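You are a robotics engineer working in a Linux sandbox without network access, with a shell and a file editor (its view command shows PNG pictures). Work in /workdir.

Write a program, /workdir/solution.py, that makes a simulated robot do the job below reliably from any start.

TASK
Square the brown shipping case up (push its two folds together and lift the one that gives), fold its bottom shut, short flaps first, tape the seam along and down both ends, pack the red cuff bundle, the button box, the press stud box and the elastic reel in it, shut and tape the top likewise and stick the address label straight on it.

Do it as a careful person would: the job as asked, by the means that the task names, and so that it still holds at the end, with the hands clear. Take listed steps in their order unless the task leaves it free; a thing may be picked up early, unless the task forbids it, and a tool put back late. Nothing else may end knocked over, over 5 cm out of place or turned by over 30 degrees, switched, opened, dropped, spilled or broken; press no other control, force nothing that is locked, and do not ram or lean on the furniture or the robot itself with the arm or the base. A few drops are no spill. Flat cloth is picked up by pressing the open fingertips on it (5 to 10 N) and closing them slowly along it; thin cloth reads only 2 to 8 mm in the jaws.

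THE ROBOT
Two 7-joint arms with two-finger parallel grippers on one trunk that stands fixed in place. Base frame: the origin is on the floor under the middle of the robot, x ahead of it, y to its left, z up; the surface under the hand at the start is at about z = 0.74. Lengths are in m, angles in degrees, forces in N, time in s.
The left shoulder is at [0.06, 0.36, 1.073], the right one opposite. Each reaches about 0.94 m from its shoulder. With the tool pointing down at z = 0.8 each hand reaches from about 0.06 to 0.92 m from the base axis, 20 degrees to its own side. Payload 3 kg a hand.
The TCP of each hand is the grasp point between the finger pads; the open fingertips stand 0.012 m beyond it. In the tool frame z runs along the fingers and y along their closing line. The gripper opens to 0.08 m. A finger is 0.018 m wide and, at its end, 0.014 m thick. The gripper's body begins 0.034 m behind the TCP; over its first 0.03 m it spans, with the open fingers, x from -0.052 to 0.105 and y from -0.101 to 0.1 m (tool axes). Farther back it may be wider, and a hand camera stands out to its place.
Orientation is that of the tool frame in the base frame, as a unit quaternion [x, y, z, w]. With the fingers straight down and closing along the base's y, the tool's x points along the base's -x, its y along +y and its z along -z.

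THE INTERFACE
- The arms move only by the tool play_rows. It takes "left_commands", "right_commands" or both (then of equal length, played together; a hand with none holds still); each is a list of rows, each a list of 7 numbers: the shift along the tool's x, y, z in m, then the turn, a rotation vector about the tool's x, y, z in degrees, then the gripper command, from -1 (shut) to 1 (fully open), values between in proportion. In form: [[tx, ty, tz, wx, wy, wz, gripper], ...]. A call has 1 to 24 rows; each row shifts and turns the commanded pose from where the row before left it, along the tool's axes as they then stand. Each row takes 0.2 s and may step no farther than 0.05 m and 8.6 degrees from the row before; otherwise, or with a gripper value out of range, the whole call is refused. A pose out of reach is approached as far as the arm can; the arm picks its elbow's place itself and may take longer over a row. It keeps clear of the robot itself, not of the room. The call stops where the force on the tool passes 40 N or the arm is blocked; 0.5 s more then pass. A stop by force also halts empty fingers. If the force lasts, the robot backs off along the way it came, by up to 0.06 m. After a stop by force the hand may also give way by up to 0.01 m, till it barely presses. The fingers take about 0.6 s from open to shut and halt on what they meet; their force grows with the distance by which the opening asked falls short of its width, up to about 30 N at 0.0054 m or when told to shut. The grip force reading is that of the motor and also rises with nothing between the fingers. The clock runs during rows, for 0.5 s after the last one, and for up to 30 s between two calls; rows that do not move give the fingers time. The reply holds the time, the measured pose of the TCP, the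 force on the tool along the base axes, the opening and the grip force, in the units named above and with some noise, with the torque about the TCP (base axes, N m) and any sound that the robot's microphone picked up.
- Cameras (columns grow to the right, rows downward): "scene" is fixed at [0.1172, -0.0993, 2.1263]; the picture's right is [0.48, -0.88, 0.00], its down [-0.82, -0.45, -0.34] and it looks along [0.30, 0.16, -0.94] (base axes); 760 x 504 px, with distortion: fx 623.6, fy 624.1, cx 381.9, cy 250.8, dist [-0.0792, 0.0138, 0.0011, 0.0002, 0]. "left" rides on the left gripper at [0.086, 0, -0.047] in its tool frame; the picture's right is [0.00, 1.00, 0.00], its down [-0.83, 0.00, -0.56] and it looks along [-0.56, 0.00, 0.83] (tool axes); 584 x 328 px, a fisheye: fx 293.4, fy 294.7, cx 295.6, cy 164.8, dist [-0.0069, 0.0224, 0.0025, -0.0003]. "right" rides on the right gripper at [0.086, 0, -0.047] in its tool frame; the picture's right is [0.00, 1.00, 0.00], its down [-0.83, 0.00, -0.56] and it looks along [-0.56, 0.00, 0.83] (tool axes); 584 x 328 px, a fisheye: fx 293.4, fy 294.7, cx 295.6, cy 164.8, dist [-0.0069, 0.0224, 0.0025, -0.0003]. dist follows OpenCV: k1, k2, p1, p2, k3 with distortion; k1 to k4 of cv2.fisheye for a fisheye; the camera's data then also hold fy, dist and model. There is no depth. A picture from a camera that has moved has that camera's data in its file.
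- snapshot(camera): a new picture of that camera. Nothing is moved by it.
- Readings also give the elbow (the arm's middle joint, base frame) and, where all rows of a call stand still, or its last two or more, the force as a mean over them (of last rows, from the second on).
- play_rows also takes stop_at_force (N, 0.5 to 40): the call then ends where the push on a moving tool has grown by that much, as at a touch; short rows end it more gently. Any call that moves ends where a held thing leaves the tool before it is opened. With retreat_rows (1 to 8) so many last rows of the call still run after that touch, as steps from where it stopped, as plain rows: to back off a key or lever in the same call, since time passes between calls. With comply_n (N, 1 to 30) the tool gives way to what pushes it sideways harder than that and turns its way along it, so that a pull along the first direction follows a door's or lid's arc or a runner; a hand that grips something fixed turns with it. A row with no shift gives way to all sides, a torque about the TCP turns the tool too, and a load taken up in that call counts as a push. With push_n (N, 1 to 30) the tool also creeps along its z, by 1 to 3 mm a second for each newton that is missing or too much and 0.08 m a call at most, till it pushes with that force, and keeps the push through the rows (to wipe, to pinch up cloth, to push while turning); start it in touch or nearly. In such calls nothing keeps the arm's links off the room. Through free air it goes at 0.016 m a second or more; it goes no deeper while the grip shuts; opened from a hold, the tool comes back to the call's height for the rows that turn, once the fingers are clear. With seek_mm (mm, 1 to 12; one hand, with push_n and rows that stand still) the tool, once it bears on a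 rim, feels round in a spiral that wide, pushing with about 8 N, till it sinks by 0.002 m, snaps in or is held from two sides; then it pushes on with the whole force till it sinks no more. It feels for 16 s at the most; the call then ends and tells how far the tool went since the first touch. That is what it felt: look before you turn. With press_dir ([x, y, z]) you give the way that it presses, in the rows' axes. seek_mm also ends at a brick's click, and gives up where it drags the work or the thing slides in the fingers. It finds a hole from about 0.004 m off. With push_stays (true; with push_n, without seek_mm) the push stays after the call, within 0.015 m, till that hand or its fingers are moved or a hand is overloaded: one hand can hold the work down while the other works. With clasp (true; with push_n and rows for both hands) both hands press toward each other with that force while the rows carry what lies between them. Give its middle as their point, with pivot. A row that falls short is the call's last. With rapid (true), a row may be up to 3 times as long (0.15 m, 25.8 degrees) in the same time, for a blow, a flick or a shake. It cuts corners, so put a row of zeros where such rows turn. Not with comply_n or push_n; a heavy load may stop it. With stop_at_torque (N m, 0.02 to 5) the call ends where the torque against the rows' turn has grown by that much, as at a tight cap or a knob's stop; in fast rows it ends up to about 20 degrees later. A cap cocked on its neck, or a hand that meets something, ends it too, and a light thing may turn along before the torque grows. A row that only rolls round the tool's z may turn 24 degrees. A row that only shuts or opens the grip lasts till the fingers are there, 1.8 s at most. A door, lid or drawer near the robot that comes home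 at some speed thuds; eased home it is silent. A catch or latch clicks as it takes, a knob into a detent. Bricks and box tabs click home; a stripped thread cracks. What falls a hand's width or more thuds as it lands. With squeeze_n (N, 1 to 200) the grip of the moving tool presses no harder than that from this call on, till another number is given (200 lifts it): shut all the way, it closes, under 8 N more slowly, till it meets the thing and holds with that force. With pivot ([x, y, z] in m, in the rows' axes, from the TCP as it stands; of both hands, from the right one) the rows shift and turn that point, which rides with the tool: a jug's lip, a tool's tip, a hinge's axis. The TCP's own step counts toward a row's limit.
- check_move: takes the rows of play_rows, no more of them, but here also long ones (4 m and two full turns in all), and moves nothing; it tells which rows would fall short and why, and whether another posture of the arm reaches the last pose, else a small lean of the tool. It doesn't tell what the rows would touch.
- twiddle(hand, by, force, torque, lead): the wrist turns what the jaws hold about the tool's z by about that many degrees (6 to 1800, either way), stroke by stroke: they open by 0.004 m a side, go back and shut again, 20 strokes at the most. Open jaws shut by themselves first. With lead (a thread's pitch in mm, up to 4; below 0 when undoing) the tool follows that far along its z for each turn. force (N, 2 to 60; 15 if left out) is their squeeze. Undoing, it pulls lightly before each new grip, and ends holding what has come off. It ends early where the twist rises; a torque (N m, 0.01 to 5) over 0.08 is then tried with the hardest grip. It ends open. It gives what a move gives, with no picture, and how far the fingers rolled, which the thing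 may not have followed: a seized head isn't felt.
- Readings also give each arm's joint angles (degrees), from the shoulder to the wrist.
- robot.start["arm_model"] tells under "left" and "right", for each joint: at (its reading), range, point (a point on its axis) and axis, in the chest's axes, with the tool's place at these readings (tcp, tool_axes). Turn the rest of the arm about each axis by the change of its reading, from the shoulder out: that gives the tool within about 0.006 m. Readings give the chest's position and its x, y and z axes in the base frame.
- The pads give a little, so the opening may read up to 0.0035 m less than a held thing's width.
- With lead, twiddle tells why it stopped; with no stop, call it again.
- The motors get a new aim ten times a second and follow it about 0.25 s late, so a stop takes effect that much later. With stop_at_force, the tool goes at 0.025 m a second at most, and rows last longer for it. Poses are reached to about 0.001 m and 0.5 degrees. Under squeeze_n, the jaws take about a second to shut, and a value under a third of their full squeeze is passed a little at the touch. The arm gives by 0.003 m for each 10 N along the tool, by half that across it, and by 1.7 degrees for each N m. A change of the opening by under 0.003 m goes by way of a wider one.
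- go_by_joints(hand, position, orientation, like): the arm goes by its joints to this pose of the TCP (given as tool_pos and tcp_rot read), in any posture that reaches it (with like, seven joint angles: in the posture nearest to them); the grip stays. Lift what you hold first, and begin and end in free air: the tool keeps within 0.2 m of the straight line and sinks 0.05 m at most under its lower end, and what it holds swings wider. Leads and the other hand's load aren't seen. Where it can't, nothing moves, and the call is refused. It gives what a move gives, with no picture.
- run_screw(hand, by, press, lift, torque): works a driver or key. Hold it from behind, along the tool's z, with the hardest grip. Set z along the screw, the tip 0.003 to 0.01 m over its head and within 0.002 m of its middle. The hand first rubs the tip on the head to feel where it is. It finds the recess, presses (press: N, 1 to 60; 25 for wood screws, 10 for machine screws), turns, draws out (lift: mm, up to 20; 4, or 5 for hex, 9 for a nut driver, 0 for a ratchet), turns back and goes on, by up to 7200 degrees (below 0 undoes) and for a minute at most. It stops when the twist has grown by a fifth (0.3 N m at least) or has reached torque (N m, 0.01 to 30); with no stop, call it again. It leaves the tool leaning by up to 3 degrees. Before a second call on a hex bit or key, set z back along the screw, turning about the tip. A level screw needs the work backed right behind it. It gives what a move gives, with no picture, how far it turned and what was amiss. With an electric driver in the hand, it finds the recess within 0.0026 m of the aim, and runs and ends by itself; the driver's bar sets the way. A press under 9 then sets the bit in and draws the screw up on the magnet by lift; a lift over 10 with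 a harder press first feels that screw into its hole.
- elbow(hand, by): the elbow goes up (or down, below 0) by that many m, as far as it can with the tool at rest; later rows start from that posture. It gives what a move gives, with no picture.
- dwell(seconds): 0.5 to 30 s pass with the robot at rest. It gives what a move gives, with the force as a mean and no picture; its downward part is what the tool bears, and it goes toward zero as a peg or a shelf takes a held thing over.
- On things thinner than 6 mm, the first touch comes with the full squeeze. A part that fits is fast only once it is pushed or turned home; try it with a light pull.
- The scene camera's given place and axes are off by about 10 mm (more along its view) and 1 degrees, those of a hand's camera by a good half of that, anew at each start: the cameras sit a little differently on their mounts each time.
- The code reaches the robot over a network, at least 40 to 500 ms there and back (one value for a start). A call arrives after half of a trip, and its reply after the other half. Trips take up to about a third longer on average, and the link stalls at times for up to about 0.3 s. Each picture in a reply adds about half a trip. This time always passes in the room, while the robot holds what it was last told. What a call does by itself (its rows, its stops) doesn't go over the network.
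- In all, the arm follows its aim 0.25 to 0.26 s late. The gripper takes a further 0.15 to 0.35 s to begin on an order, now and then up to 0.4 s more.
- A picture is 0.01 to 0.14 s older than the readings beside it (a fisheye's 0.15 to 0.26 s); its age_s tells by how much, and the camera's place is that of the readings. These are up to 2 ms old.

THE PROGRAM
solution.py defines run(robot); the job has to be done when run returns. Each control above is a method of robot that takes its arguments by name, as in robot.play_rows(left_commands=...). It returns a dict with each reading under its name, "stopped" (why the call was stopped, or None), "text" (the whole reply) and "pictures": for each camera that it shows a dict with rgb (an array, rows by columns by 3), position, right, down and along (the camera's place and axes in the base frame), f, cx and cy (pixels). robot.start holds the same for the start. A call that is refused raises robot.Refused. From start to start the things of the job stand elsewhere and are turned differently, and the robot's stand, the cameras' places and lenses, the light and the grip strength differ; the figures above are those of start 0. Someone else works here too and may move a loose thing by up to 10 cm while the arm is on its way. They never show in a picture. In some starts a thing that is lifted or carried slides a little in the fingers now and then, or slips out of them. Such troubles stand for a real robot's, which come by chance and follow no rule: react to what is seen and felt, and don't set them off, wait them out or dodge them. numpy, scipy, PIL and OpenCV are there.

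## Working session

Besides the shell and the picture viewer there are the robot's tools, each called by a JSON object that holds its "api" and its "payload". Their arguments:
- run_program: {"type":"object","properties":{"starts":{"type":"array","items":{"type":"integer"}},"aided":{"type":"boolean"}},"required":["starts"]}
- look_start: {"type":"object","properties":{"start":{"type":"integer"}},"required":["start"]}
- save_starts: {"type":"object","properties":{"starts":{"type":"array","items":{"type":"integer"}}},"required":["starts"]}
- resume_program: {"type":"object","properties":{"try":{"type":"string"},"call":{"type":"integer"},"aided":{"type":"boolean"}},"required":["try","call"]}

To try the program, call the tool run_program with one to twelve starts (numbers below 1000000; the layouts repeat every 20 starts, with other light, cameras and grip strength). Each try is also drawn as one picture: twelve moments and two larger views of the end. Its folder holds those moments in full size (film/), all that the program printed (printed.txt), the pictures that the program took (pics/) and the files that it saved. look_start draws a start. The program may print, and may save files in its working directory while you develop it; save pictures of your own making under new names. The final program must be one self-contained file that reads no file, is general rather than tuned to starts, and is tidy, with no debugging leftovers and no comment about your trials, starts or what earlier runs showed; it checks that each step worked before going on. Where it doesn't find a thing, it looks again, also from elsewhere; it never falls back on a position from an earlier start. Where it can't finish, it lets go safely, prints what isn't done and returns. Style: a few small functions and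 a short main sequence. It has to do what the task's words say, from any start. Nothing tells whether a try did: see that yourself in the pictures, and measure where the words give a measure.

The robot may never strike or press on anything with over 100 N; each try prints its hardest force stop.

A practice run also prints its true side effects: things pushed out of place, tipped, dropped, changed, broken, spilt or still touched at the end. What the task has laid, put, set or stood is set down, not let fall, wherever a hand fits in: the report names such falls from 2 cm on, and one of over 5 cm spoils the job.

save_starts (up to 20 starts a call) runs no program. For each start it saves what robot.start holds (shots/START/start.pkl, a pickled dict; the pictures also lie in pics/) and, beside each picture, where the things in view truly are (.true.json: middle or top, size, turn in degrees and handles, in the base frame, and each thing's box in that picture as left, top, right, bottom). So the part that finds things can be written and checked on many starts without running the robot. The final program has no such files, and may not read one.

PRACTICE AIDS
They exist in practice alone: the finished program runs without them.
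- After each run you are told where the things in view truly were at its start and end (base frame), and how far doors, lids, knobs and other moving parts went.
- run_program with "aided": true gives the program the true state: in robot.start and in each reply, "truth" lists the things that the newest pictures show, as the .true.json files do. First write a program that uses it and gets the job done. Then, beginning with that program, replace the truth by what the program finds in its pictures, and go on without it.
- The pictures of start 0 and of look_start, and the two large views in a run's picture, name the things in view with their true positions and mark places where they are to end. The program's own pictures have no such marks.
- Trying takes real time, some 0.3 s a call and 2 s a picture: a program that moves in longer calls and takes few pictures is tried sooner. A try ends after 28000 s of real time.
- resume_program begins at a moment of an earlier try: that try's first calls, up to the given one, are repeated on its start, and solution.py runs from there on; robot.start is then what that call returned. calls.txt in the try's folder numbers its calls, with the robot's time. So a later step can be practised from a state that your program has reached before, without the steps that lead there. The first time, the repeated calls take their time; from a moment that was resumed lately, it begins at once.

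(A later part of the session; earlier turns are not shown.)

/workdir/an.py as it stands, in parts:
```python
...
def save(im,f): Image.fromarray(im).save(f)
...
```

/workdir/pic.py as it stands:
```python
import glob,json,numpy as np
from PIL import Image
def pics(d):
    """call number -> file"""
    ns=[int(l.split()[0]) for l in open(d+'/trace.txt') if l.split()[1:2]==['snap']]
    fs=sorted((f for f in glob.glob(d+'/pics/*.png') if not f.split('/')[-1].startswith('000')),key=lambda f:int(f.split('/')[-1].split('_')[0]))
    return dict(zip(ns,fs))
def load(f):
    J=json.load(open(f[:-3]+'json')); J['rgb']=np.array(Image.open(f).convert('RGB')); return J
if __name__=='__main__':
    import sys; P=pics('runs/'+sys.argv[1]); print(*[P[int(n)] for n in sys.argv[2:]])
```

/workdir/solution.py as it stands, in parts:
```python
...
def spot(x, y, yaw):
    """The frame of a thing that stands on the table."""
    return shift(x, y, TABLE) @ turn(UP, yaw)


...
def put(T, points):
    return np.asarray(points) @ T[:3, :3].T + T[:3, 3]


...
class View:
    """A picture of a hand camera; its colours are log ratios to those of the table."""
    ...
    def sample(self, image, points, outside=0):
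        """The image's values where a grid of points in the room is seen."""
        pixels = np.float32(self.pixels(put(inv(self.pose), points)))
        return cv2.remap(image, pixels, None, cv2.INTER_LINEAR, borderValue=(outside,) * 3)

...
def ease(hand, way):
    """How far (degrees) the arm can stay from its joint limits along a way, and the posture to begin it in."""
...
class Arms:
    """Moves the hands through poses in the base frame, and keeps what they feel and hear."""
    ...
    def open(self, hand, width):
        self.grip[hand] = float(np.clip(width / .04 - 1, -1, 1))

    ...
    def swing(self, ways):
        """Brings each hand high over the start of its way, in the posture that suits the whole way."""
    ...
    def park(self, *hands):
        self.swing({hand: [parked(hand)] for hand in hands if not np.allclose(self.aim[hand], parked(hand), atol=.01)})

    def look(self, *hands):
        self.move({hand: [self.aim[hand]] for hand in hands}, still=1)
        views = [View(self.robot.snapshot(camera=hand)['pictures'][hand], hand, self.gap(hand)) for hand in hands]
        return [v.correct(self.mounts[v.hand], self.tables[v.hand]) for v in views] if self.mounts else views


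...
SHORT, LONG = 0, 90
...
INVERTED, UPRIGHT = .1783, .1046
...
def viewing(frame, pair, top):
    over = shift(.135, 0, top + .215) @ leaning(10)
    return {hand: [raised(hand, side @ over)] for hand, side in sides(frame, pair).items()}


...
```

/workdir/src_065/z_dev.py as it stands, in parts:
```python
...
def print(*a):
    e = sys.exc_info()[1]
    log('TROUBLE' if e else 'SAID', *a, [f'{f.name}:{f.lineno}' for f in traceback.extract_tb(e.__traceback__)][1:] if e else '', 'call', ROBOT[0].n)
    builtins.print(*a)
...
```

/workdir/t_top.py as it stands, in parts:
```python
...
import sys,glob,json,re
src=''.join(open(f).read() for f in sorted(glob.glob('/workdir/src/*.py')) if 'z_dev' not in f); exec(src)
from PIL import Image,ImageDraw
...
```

{"api": "resume_program", "payload": {"try": "065_start199", "call": 476, "aided": true}}

```text
start 199: the program ran to its end; ended at 1283 s after 32 calls; force stops 0; side effects: parcel gun is still touched; picture: runs/068_start199/film.png
truly, at the start (base frame, m): brown shipping case middle [0.697, -0.041, 0.742], turned -88.0 degrees; red cuff bundle middle [0.638, 0.291, 0.762], turned 79.0 degrees; brown shipping case inside top [0.653, -0.042, 0.818], turned -88.0 degrees; button box middle [0.762, 0.263, 0.762], turned 163.0 degrees; press stud box middle [0.781, 0.345, 0.764], turned 171.0 degrees; elastic reel middle [0.65, 0.377, 0.766], turned 77.0 degrees; address label middle [0.931, -0.273, 0.815], turned -83.0 degrees; brown shipping case back bottom flap middle [0.615, -0.194, 0.751], turned to 0.0 degrees (shut 90.0, open 0.0); brown shipping case right bottom flap middle [0.62, -0.229, 0.744], turned to -0.0 degrees (shut 90.0, open 0.0); brown shipping case back wall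 middle [0.703, -0.19, 0.751], turned to 178.0 degrees (shut 90.0, open 0.0); brown shipping case front bottom flap middle [0.608, -0.044, 0.742], turned to 0.0 degrees (shut 90.0, open 0.0); brown shipping case left bottom flap middle [0.611, -0.009, 0.748], turned to 0.0 degrees (shut 90.0, open 0.0); brown shipping case left wall middle [0.696, -0.005, 0.748], turned to 2.0 degrees (shut 90.0, open 0.0); grey trims tray middle [0.703, 0.319, 0.748], turned 77.0 degrees; brown shipping case back top flap middle [0.792, -0.187, 0.751], turned to 0.0 degrees (shut 90.0, open 0.0); brown shipping case front top flap middle [0.786, -0.037, 0.742], turned to 0.0 degrees (shut 90.0, open 0.0)
truly, at the end (base frame, m): brown shipping case middle [0.615, 0.136, 0.792], turned 0.0 degrees; address label middle [0.931, -0.273, 0.815], turned -83.0 degrees; red tape gun middle [0.709, -0.483, 1.108], turned 7.0 degrees; brown shipping case front top flap middle [0.615, 0.098, 0.843], turned to 90.1 degrees (shut 90.0, open 0.0); brown shipping case back top flap middle [0.615, 0.02, 0.843], turned to 90.0 degrees (shut 90.0, open 0.0); brown shipping case left top flap middle [0.542, 0.059, 0.839], turned to 89.8 degrees (shut 90.0, open 0.0); brown shipping case right top flap middle [0.689, 0.059, 0.839], turned to 89.8 degrees (shut 90.0, open 0.0); brown shipping case left wall middle [0.503, 0.059, 0.792], turned to 89.9 degrees (shut 90.0, open 0.0); brown shipping case right wall middle [0.727, 0.059, 0.792], turned to 89.9 degrees (shut 90.0, open 0.0); brown shipping case back wall middle [0.615, -0.018, 0.792], turned to 90.1 degrees (shut 90.0, open 0.0); grey trims tray middle [0.704, 0.319, 0.748], turned 77.0 degrees
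truly, parts that move: brown shipping case back bottom flap turns from 90 (shut) to 0 (open) degrees: 0 at the start, 0 to 90 on the way, 90 at the end; brown shipping case right bottom flap turns from 90 (shut) to 0 (open) degrees: -0 at the start, -0 to -0 on the way, -0 at the end; brown shipping case back wall turns from 90 (shut) to 0 (open) degrees: 178 at the start, 90.1 to 178 on the way, 90.1 at the end; brown shipping case front bottom flap turns from 90 (shut) to 0 (open) degrees: 0 at the start, 0 to 0 on the way, 0 at the end; brown shipping case left bottom flap turns from 90 (shut) to 0 (open) degrees: 0 at the start, 0 to 0 on the way, 0 at the end; brown shipping case left wall turns from 90 (shut) to 0 (open) degrees: 2 at the start, 2 to 89.9 on the way, 89.9 at the end; brown shipping case back top flap turns from 90 (shut) to 0 (open) degrees: 0 at the start, 0 to 90 on the way, 90 at the end; brown shipping case front top flap turns from 90 (shut) to 0 (open) degrees: 0 at the start, 0 to 90.1 on the way, 90.1 at the end
level 1246.1 [ 0.66  -0.506  1.099] gap 0.0221 grip 22.1 [-0.4, -0.7, -3.9] [-0.12, 0.31, 0.0] []
    [0.708, -0.482, 1.11] 4 8.0 nominal tilt 0.3 [ 0.705 -0.482  7.683] [ 0.705 -0.481  1.113]
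corner 0 1251.3 [ 0.659 -0.507  0.965] gap 0.0221 grip 22.7 [-0.3, -0.7, -3.7] [-0.14, 0.3, -0.03] []
    [0.708, -0.483, 0.975] 4 8.0 nominal tilt 0.3 [ 0.705 -0.483  7.682] [ 0.705 -0.483  0.979]
up 0 1253.9 [ 0.66  -0.506  1.098] gap 0.0221 grip 22.6 [0.3, -0.3, -5.0] [-0.14, 0.33, -0.02] []
    [0.708, -0.481, 1.108] 4 8.0 nominal tilt 0.3 [ 0.705 -0.482  7.682] [ 0.705 -0.482  1.112]
corner 1 1259.1 [ 0.659 -0.506  0.966] gap 0.0221 grip 22.3 [0.2, 0.2, -3.2] [-0.15, 0.28, -0.04] []
    [0.708, -0.483, 0.975] 4 8.0 nominal tilt 0.5 [ 0.705 -0.482  7.79 ] [ 0.705 -0.482  0.979]
up 1 1261.9 [ 0.659 -0.506  1.1  ] gap 0.0221 grip 21.9 [0.1, 0.7, -3.8] [-0.12, 0.3, 0.03] []
    [0.708, -0.482, 1.109] 4 8.0 nominal tilt 0.3 [ 0.705 -0.482  7.797] [ 0.705 -0.482  1.113]
corner 2 1267.0 [ 0.66  -0.507  0.965] gap 0.0221 grip 21.3 [-0.2, -1.3, -3.9] [-0.11, 0.28, -0.01] []
    [0.709, -0.483, 0.974] 5 8.0 nominal tilt 0.4 [ 0.706 -0.483  7.789] [ 0.706 -0.483  0.979]
up 2 1269.7 [ 0.66  -0.507  1.099] gap 0.0221 grip 22.1 [0.2, 0.8, -3.8] [-0.13, 0.36, 0.04] []
    [0.709, -0.482, 1.108] 5 8.0 nominal tilt 0.5 [ 0.706 -0.482  7.797] [ 0.706 -0.482  1.112]
corner 3 1274.8 [ 0.659 -0.506  0.966] gap 0.0221 grip 22.2 [-0.2, -0.7, -3.2] [-0.17, 0.28, 0.0] []
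    [0.708, -0.482, 0.975] 5 7.0 nominal tilt 0.2 [ 0.704 -0.482  7.461] [ 0.705 -0.482  0.98 ]
up 3 1277.5 [ 0.659 -0.506  1.099] gap 0.0221 grip 22.0 [0.4, -0.6, -5.0] [-0.13, 0.31, 0.01] []
    [0.709, -0.481, 1.108] 5 7.0 nominal tilt 0.3 [ 0.705 -0.482  7.469] [ 0.705 -0.482  1.113]
fast 0 1279.9 [ 0.66  -0.506  1.098] gap 0.0221 grip 22.2 [0.0, 0.0, -5.2] [-0.11, 0.33, 0.0] []
    [0.709, -0.482, 1.108] 5 7.0 nominal tilt 0.2 [ 0.706 -0.482  7.469] [ 0.706 -0.482  1.112]
fast 1 1282.4 [ 0.659 -0.507  1.1  ] gap 0.0221 grip 22.2 [0.0, -1.0, -3.2] [-0.12, 0.28, 0.02] []
    [0.709, -0.483, 1.109] 5 7.0 nominal tilt 0.2 [ 0.704 -0.483  7.355] [ 0.704 -0.483  1.114]
```

```bash
cd /workdir; cp final_065.py solution.py
```

```text
(no output)
```

```bash
cd /workdir
cat > dev/x_ends.py <<'EOF'
def run(robot):
    a = Arms(robot)
    for hand, way in viewing(spot(.588, .079, 15), SHORT, UPRIGHT).items():
        a.swing({hand: way}); a.look(hand); a.park(hand)
EOF
./mk final add=dev/x_ends.py; tail -2 runs/065_start200/calls.txt; python - <<'EOF'
exec(open('/workdir/solution.py').read())
for h,w in viewing(spot(.588,.079,15),SHORT,UPRIGHT).items(): print(h,np.round(w[0][:3,3],3),ease(h,w)[0])
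EOF
```

```text
1833 lines
689 1643.9 s go_by_joints
690 1646.5 s go_by_joints
left [0.669 0.131 1.11 ] 29.681362200407932
right [0.458 0.044 1.11 ] 29.340189591127338
```

{"api": "resume_program", "payload": {"try": "065_start200", "call": 690, "aided": true}}

```text
start 200: the program ran to its end; ended at 1666 s after 8 calls; force stops 0; side effects: none; picture: runs/069_start200/film.png
truly, at the start (base frame, m): brown shipping case middle [0.533, 0.014, 0.742], turned -86.0 degrees; red cuff bundle middle [0.605, 0.292, 0.762], turned -173.0 degrees; brown shipping case inside top [0.488, 0.01, 0.818], turned -86.0 degrees; button box middle [0.593, 0.42, 0.762], turned -89.0 degrees; press stud box middle [0.509, 0.412, 0.764], turned -81.0 degrees; elastic reel middle [0.52, 0.277, 0.766], turned -175.0 degrees; address label middle [0.751, -0.3, 0.815], turned -90.0 degrees; brown shipping case back wall middle [0.543, -0.136, 0.751], turned to 178.0 degrees (shut 90.0, open 0.0); brown shipping case back top flap middle [0.632, -0.13, 0.751], turned to 0.0 degrees (shut 90.0, open 0.0); brown shipping case back bottom flap middle [0.454, -0.142, 0.751], turned to 0.0 degrees (shut 90.0, open 0.0); brown shipping case front top flap middle [0.621, 0.02, 0.742], turned to 0.0 degrees (shut 90.0, open 0.0); brown shipping case left wall middle [0.53, 0.049, 0.748], turned to 2.0 degrees (shut 90.0, open 0.0); brown shipping case left top flap middle [0.615, 0.055, 0.748], turned to 0.0 degrees (shut 90.0, open 0.0); brown shipping case front bottom flap middle [0.444, 0.007, 0.742], turned to 0.0 degrees (shut 90.0, open 0.0); brown shipping case left bottom flap middle [0.445, 0.043, 0.748], turned to 0.0 degrees (shut 90.0, open 0.0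); grey trims tray middle [0.558, 0.346, 0.748], turned -175.0 degrees
truly, at the end (base frame, m): brown shipping case middle [0.568, 0.153, 0.792], turned 15.0 degrees; address label middle [0.584, 0.116, 0.845], turned -75.0 degrees; red tape gun middle [0.55, -0.468, 0.769], turned -1.0 degrees; grey trims tray middle [0.558, 0.346, 0.748], turned -175.0 degrees
truly, parts that move: brown shipping case back wall turns from 90 (shut) to 0 (open) degrees: 178 at the start, 45.4 to 178 on the way, 90.1 at the end; brown shipping case back top flap turns from 90 (shut) to 0 (open) degrees: 0 at the start, -116.1 to 90.3 on the way, 89.8 at the end; brown shipping case back bottom flap turns from 90 (shut) to 0 (open) degrees: 0 at the start, -101.7 to 90.3 on the way, 90 at the end; brown shipping case front top flap turns from 90 (shut) to 0 (open) degrees: 0 at the start, -115.7 to 90.3 on the way, 90.2 at the end; brown shipping case left wall turns from 90 (shut) to 0 (open) degrees: 2 at the start, 2 to 134.6 on the way, 89.9 at the end; brown shipping case left top flap turns from 90 (shut) to 0 (open) degrees: 0 at the start, -111.9 to 136.4 on the way, 89.9 at the end; brown shipping case front bottom flap turns from 90 (shut) to 0 (open) degrees: 0 at the start, -105.9 to 90.3 on the way, 90 at the end; brown shipping case left bottom flap turns from 90 (shut) to 0 (open) degrees: 0 at the start, 0 to 140.2 on the way, 89.7 at the end
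```

```bash
cd /workdir; cp final_065.py solution.py; cmp solution.py runs/065_start200/solution.py && echo "solution.py = the program of run 065"; ls runs/069_start200/pics | tail; python - <<'EOF'
import glob
src=''.join(open(f).read() for f in sorted(glob.glob('/workdir/src/*.py')) if 'z_dev' not in f); exec(src)
from PIL import Image
import pic
fs=sorted(glob.glob('runs/069_start200/pics/*.png'),key=lambda f:int(f.split('/')[-1].split('_')[0]))[-2:]
rows=[]
for f in fs:
    sg=1 if 'left' in f else -1; v=View(pic.load(f),'left',.05)
    z,y=np.mgrid[.15:-.03:-.00055,-.1:.1:.00055]; P=np.dstack([z*0+sg*.1135,y*sg,z])
    t=v.sample(v.rgb,put(spot(.588,.079,15),P)); t=np.uint8(np.clip(t*(140/np.median(t[...,0])),0,255))
    rows.append(np.hstack([np.array(Image.open(f).convert('RGB')),np.array(Image.fromarray(t).resize((364,328)))]))
Image.fromarray(np.vstack(rows)).save('/tmp/f.png'); print(fs)
EOF
```

```text
solution.py = the program of run 065
756_left.json
756_left.png
760_right.json
760_right.png
['runs/069_start200/pics/756_left.png', 'runs/069_start200/pics/760_right.png']
```

View /tmp/f.png

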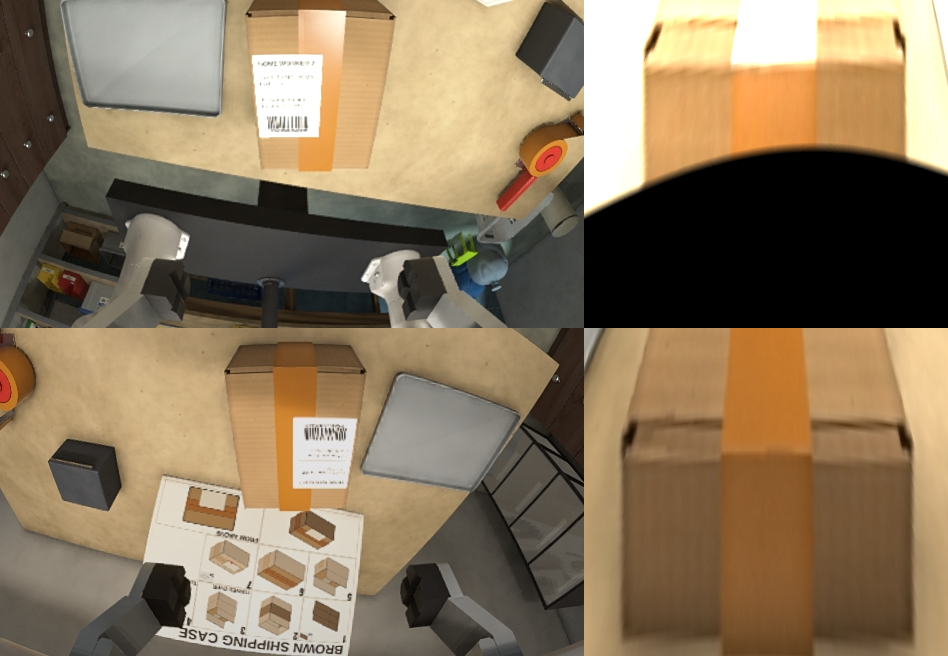

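```bash
cd /workdir; cmp solution.py runs/065_start191/solution.py && echo "identical to the program of run 065"; python -c "import ast; ast.parse(open('solution.py').read())" && wc -l solution.py; grep -n "^import\|^from" solution.py; grep -n "truth\|pickle\|[^.]open(" solution.py; grep -c "packed, taped" runs/065_start*/printed.txt; cat runs/065_start*/printed.txt | grep -v "packed, taped" | cut -c1-110 | sort | uniq -c
```

```text
identical to the program of run 065
1828 solution.py
2:import contextlib
3:import itertools
5:import cv2
6:import numpy as np
7:from scipy.optimize import least_squares
8:from scipy.spatial import ConvexHull
9:from scipy.spatial.transform import Rotation
520:    def open(self, hand, width):
runs/065_start191/printed.txt:1
runs/065_start192/printed.txt:1
runs/065_start193/printed.txt:1
runs/065_start194/printed.txt:1
runs/065_start195/printed.txt:1
runs/065_start196/printed.txt:1
runs/065_start197/printed.txt:1
runs/065_start198/printed.txt:1
runs/065_start199/printed.txt:0
runs/065_start200/printed.txt:1
runs/065_start201/printed.txt:1
runs/065_start202/printed.txt:1
      1 Not done: tape the top, stick the address label on
      1 Trying to open the case and stand it up: the fold did not give
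      2 Trying to pack the button box: stopped in row 8 (left hand): the held thing left the tool; the commanded pose 
      1 Trying to pack the red cuff bundle: stopped in row 8 (left hand): the held thing left the tool; the commanded 
      3 Trying to pack the red cuff bundle: the fingers came down on something
      5 Trying to tape the top: I cannot find the tape gun
      1 Trying to tape the top: stopped in row 24 (right hand): the held thing left the tool; the commanded pose is no
      1 Trying to tape the top: the tape did not start
```

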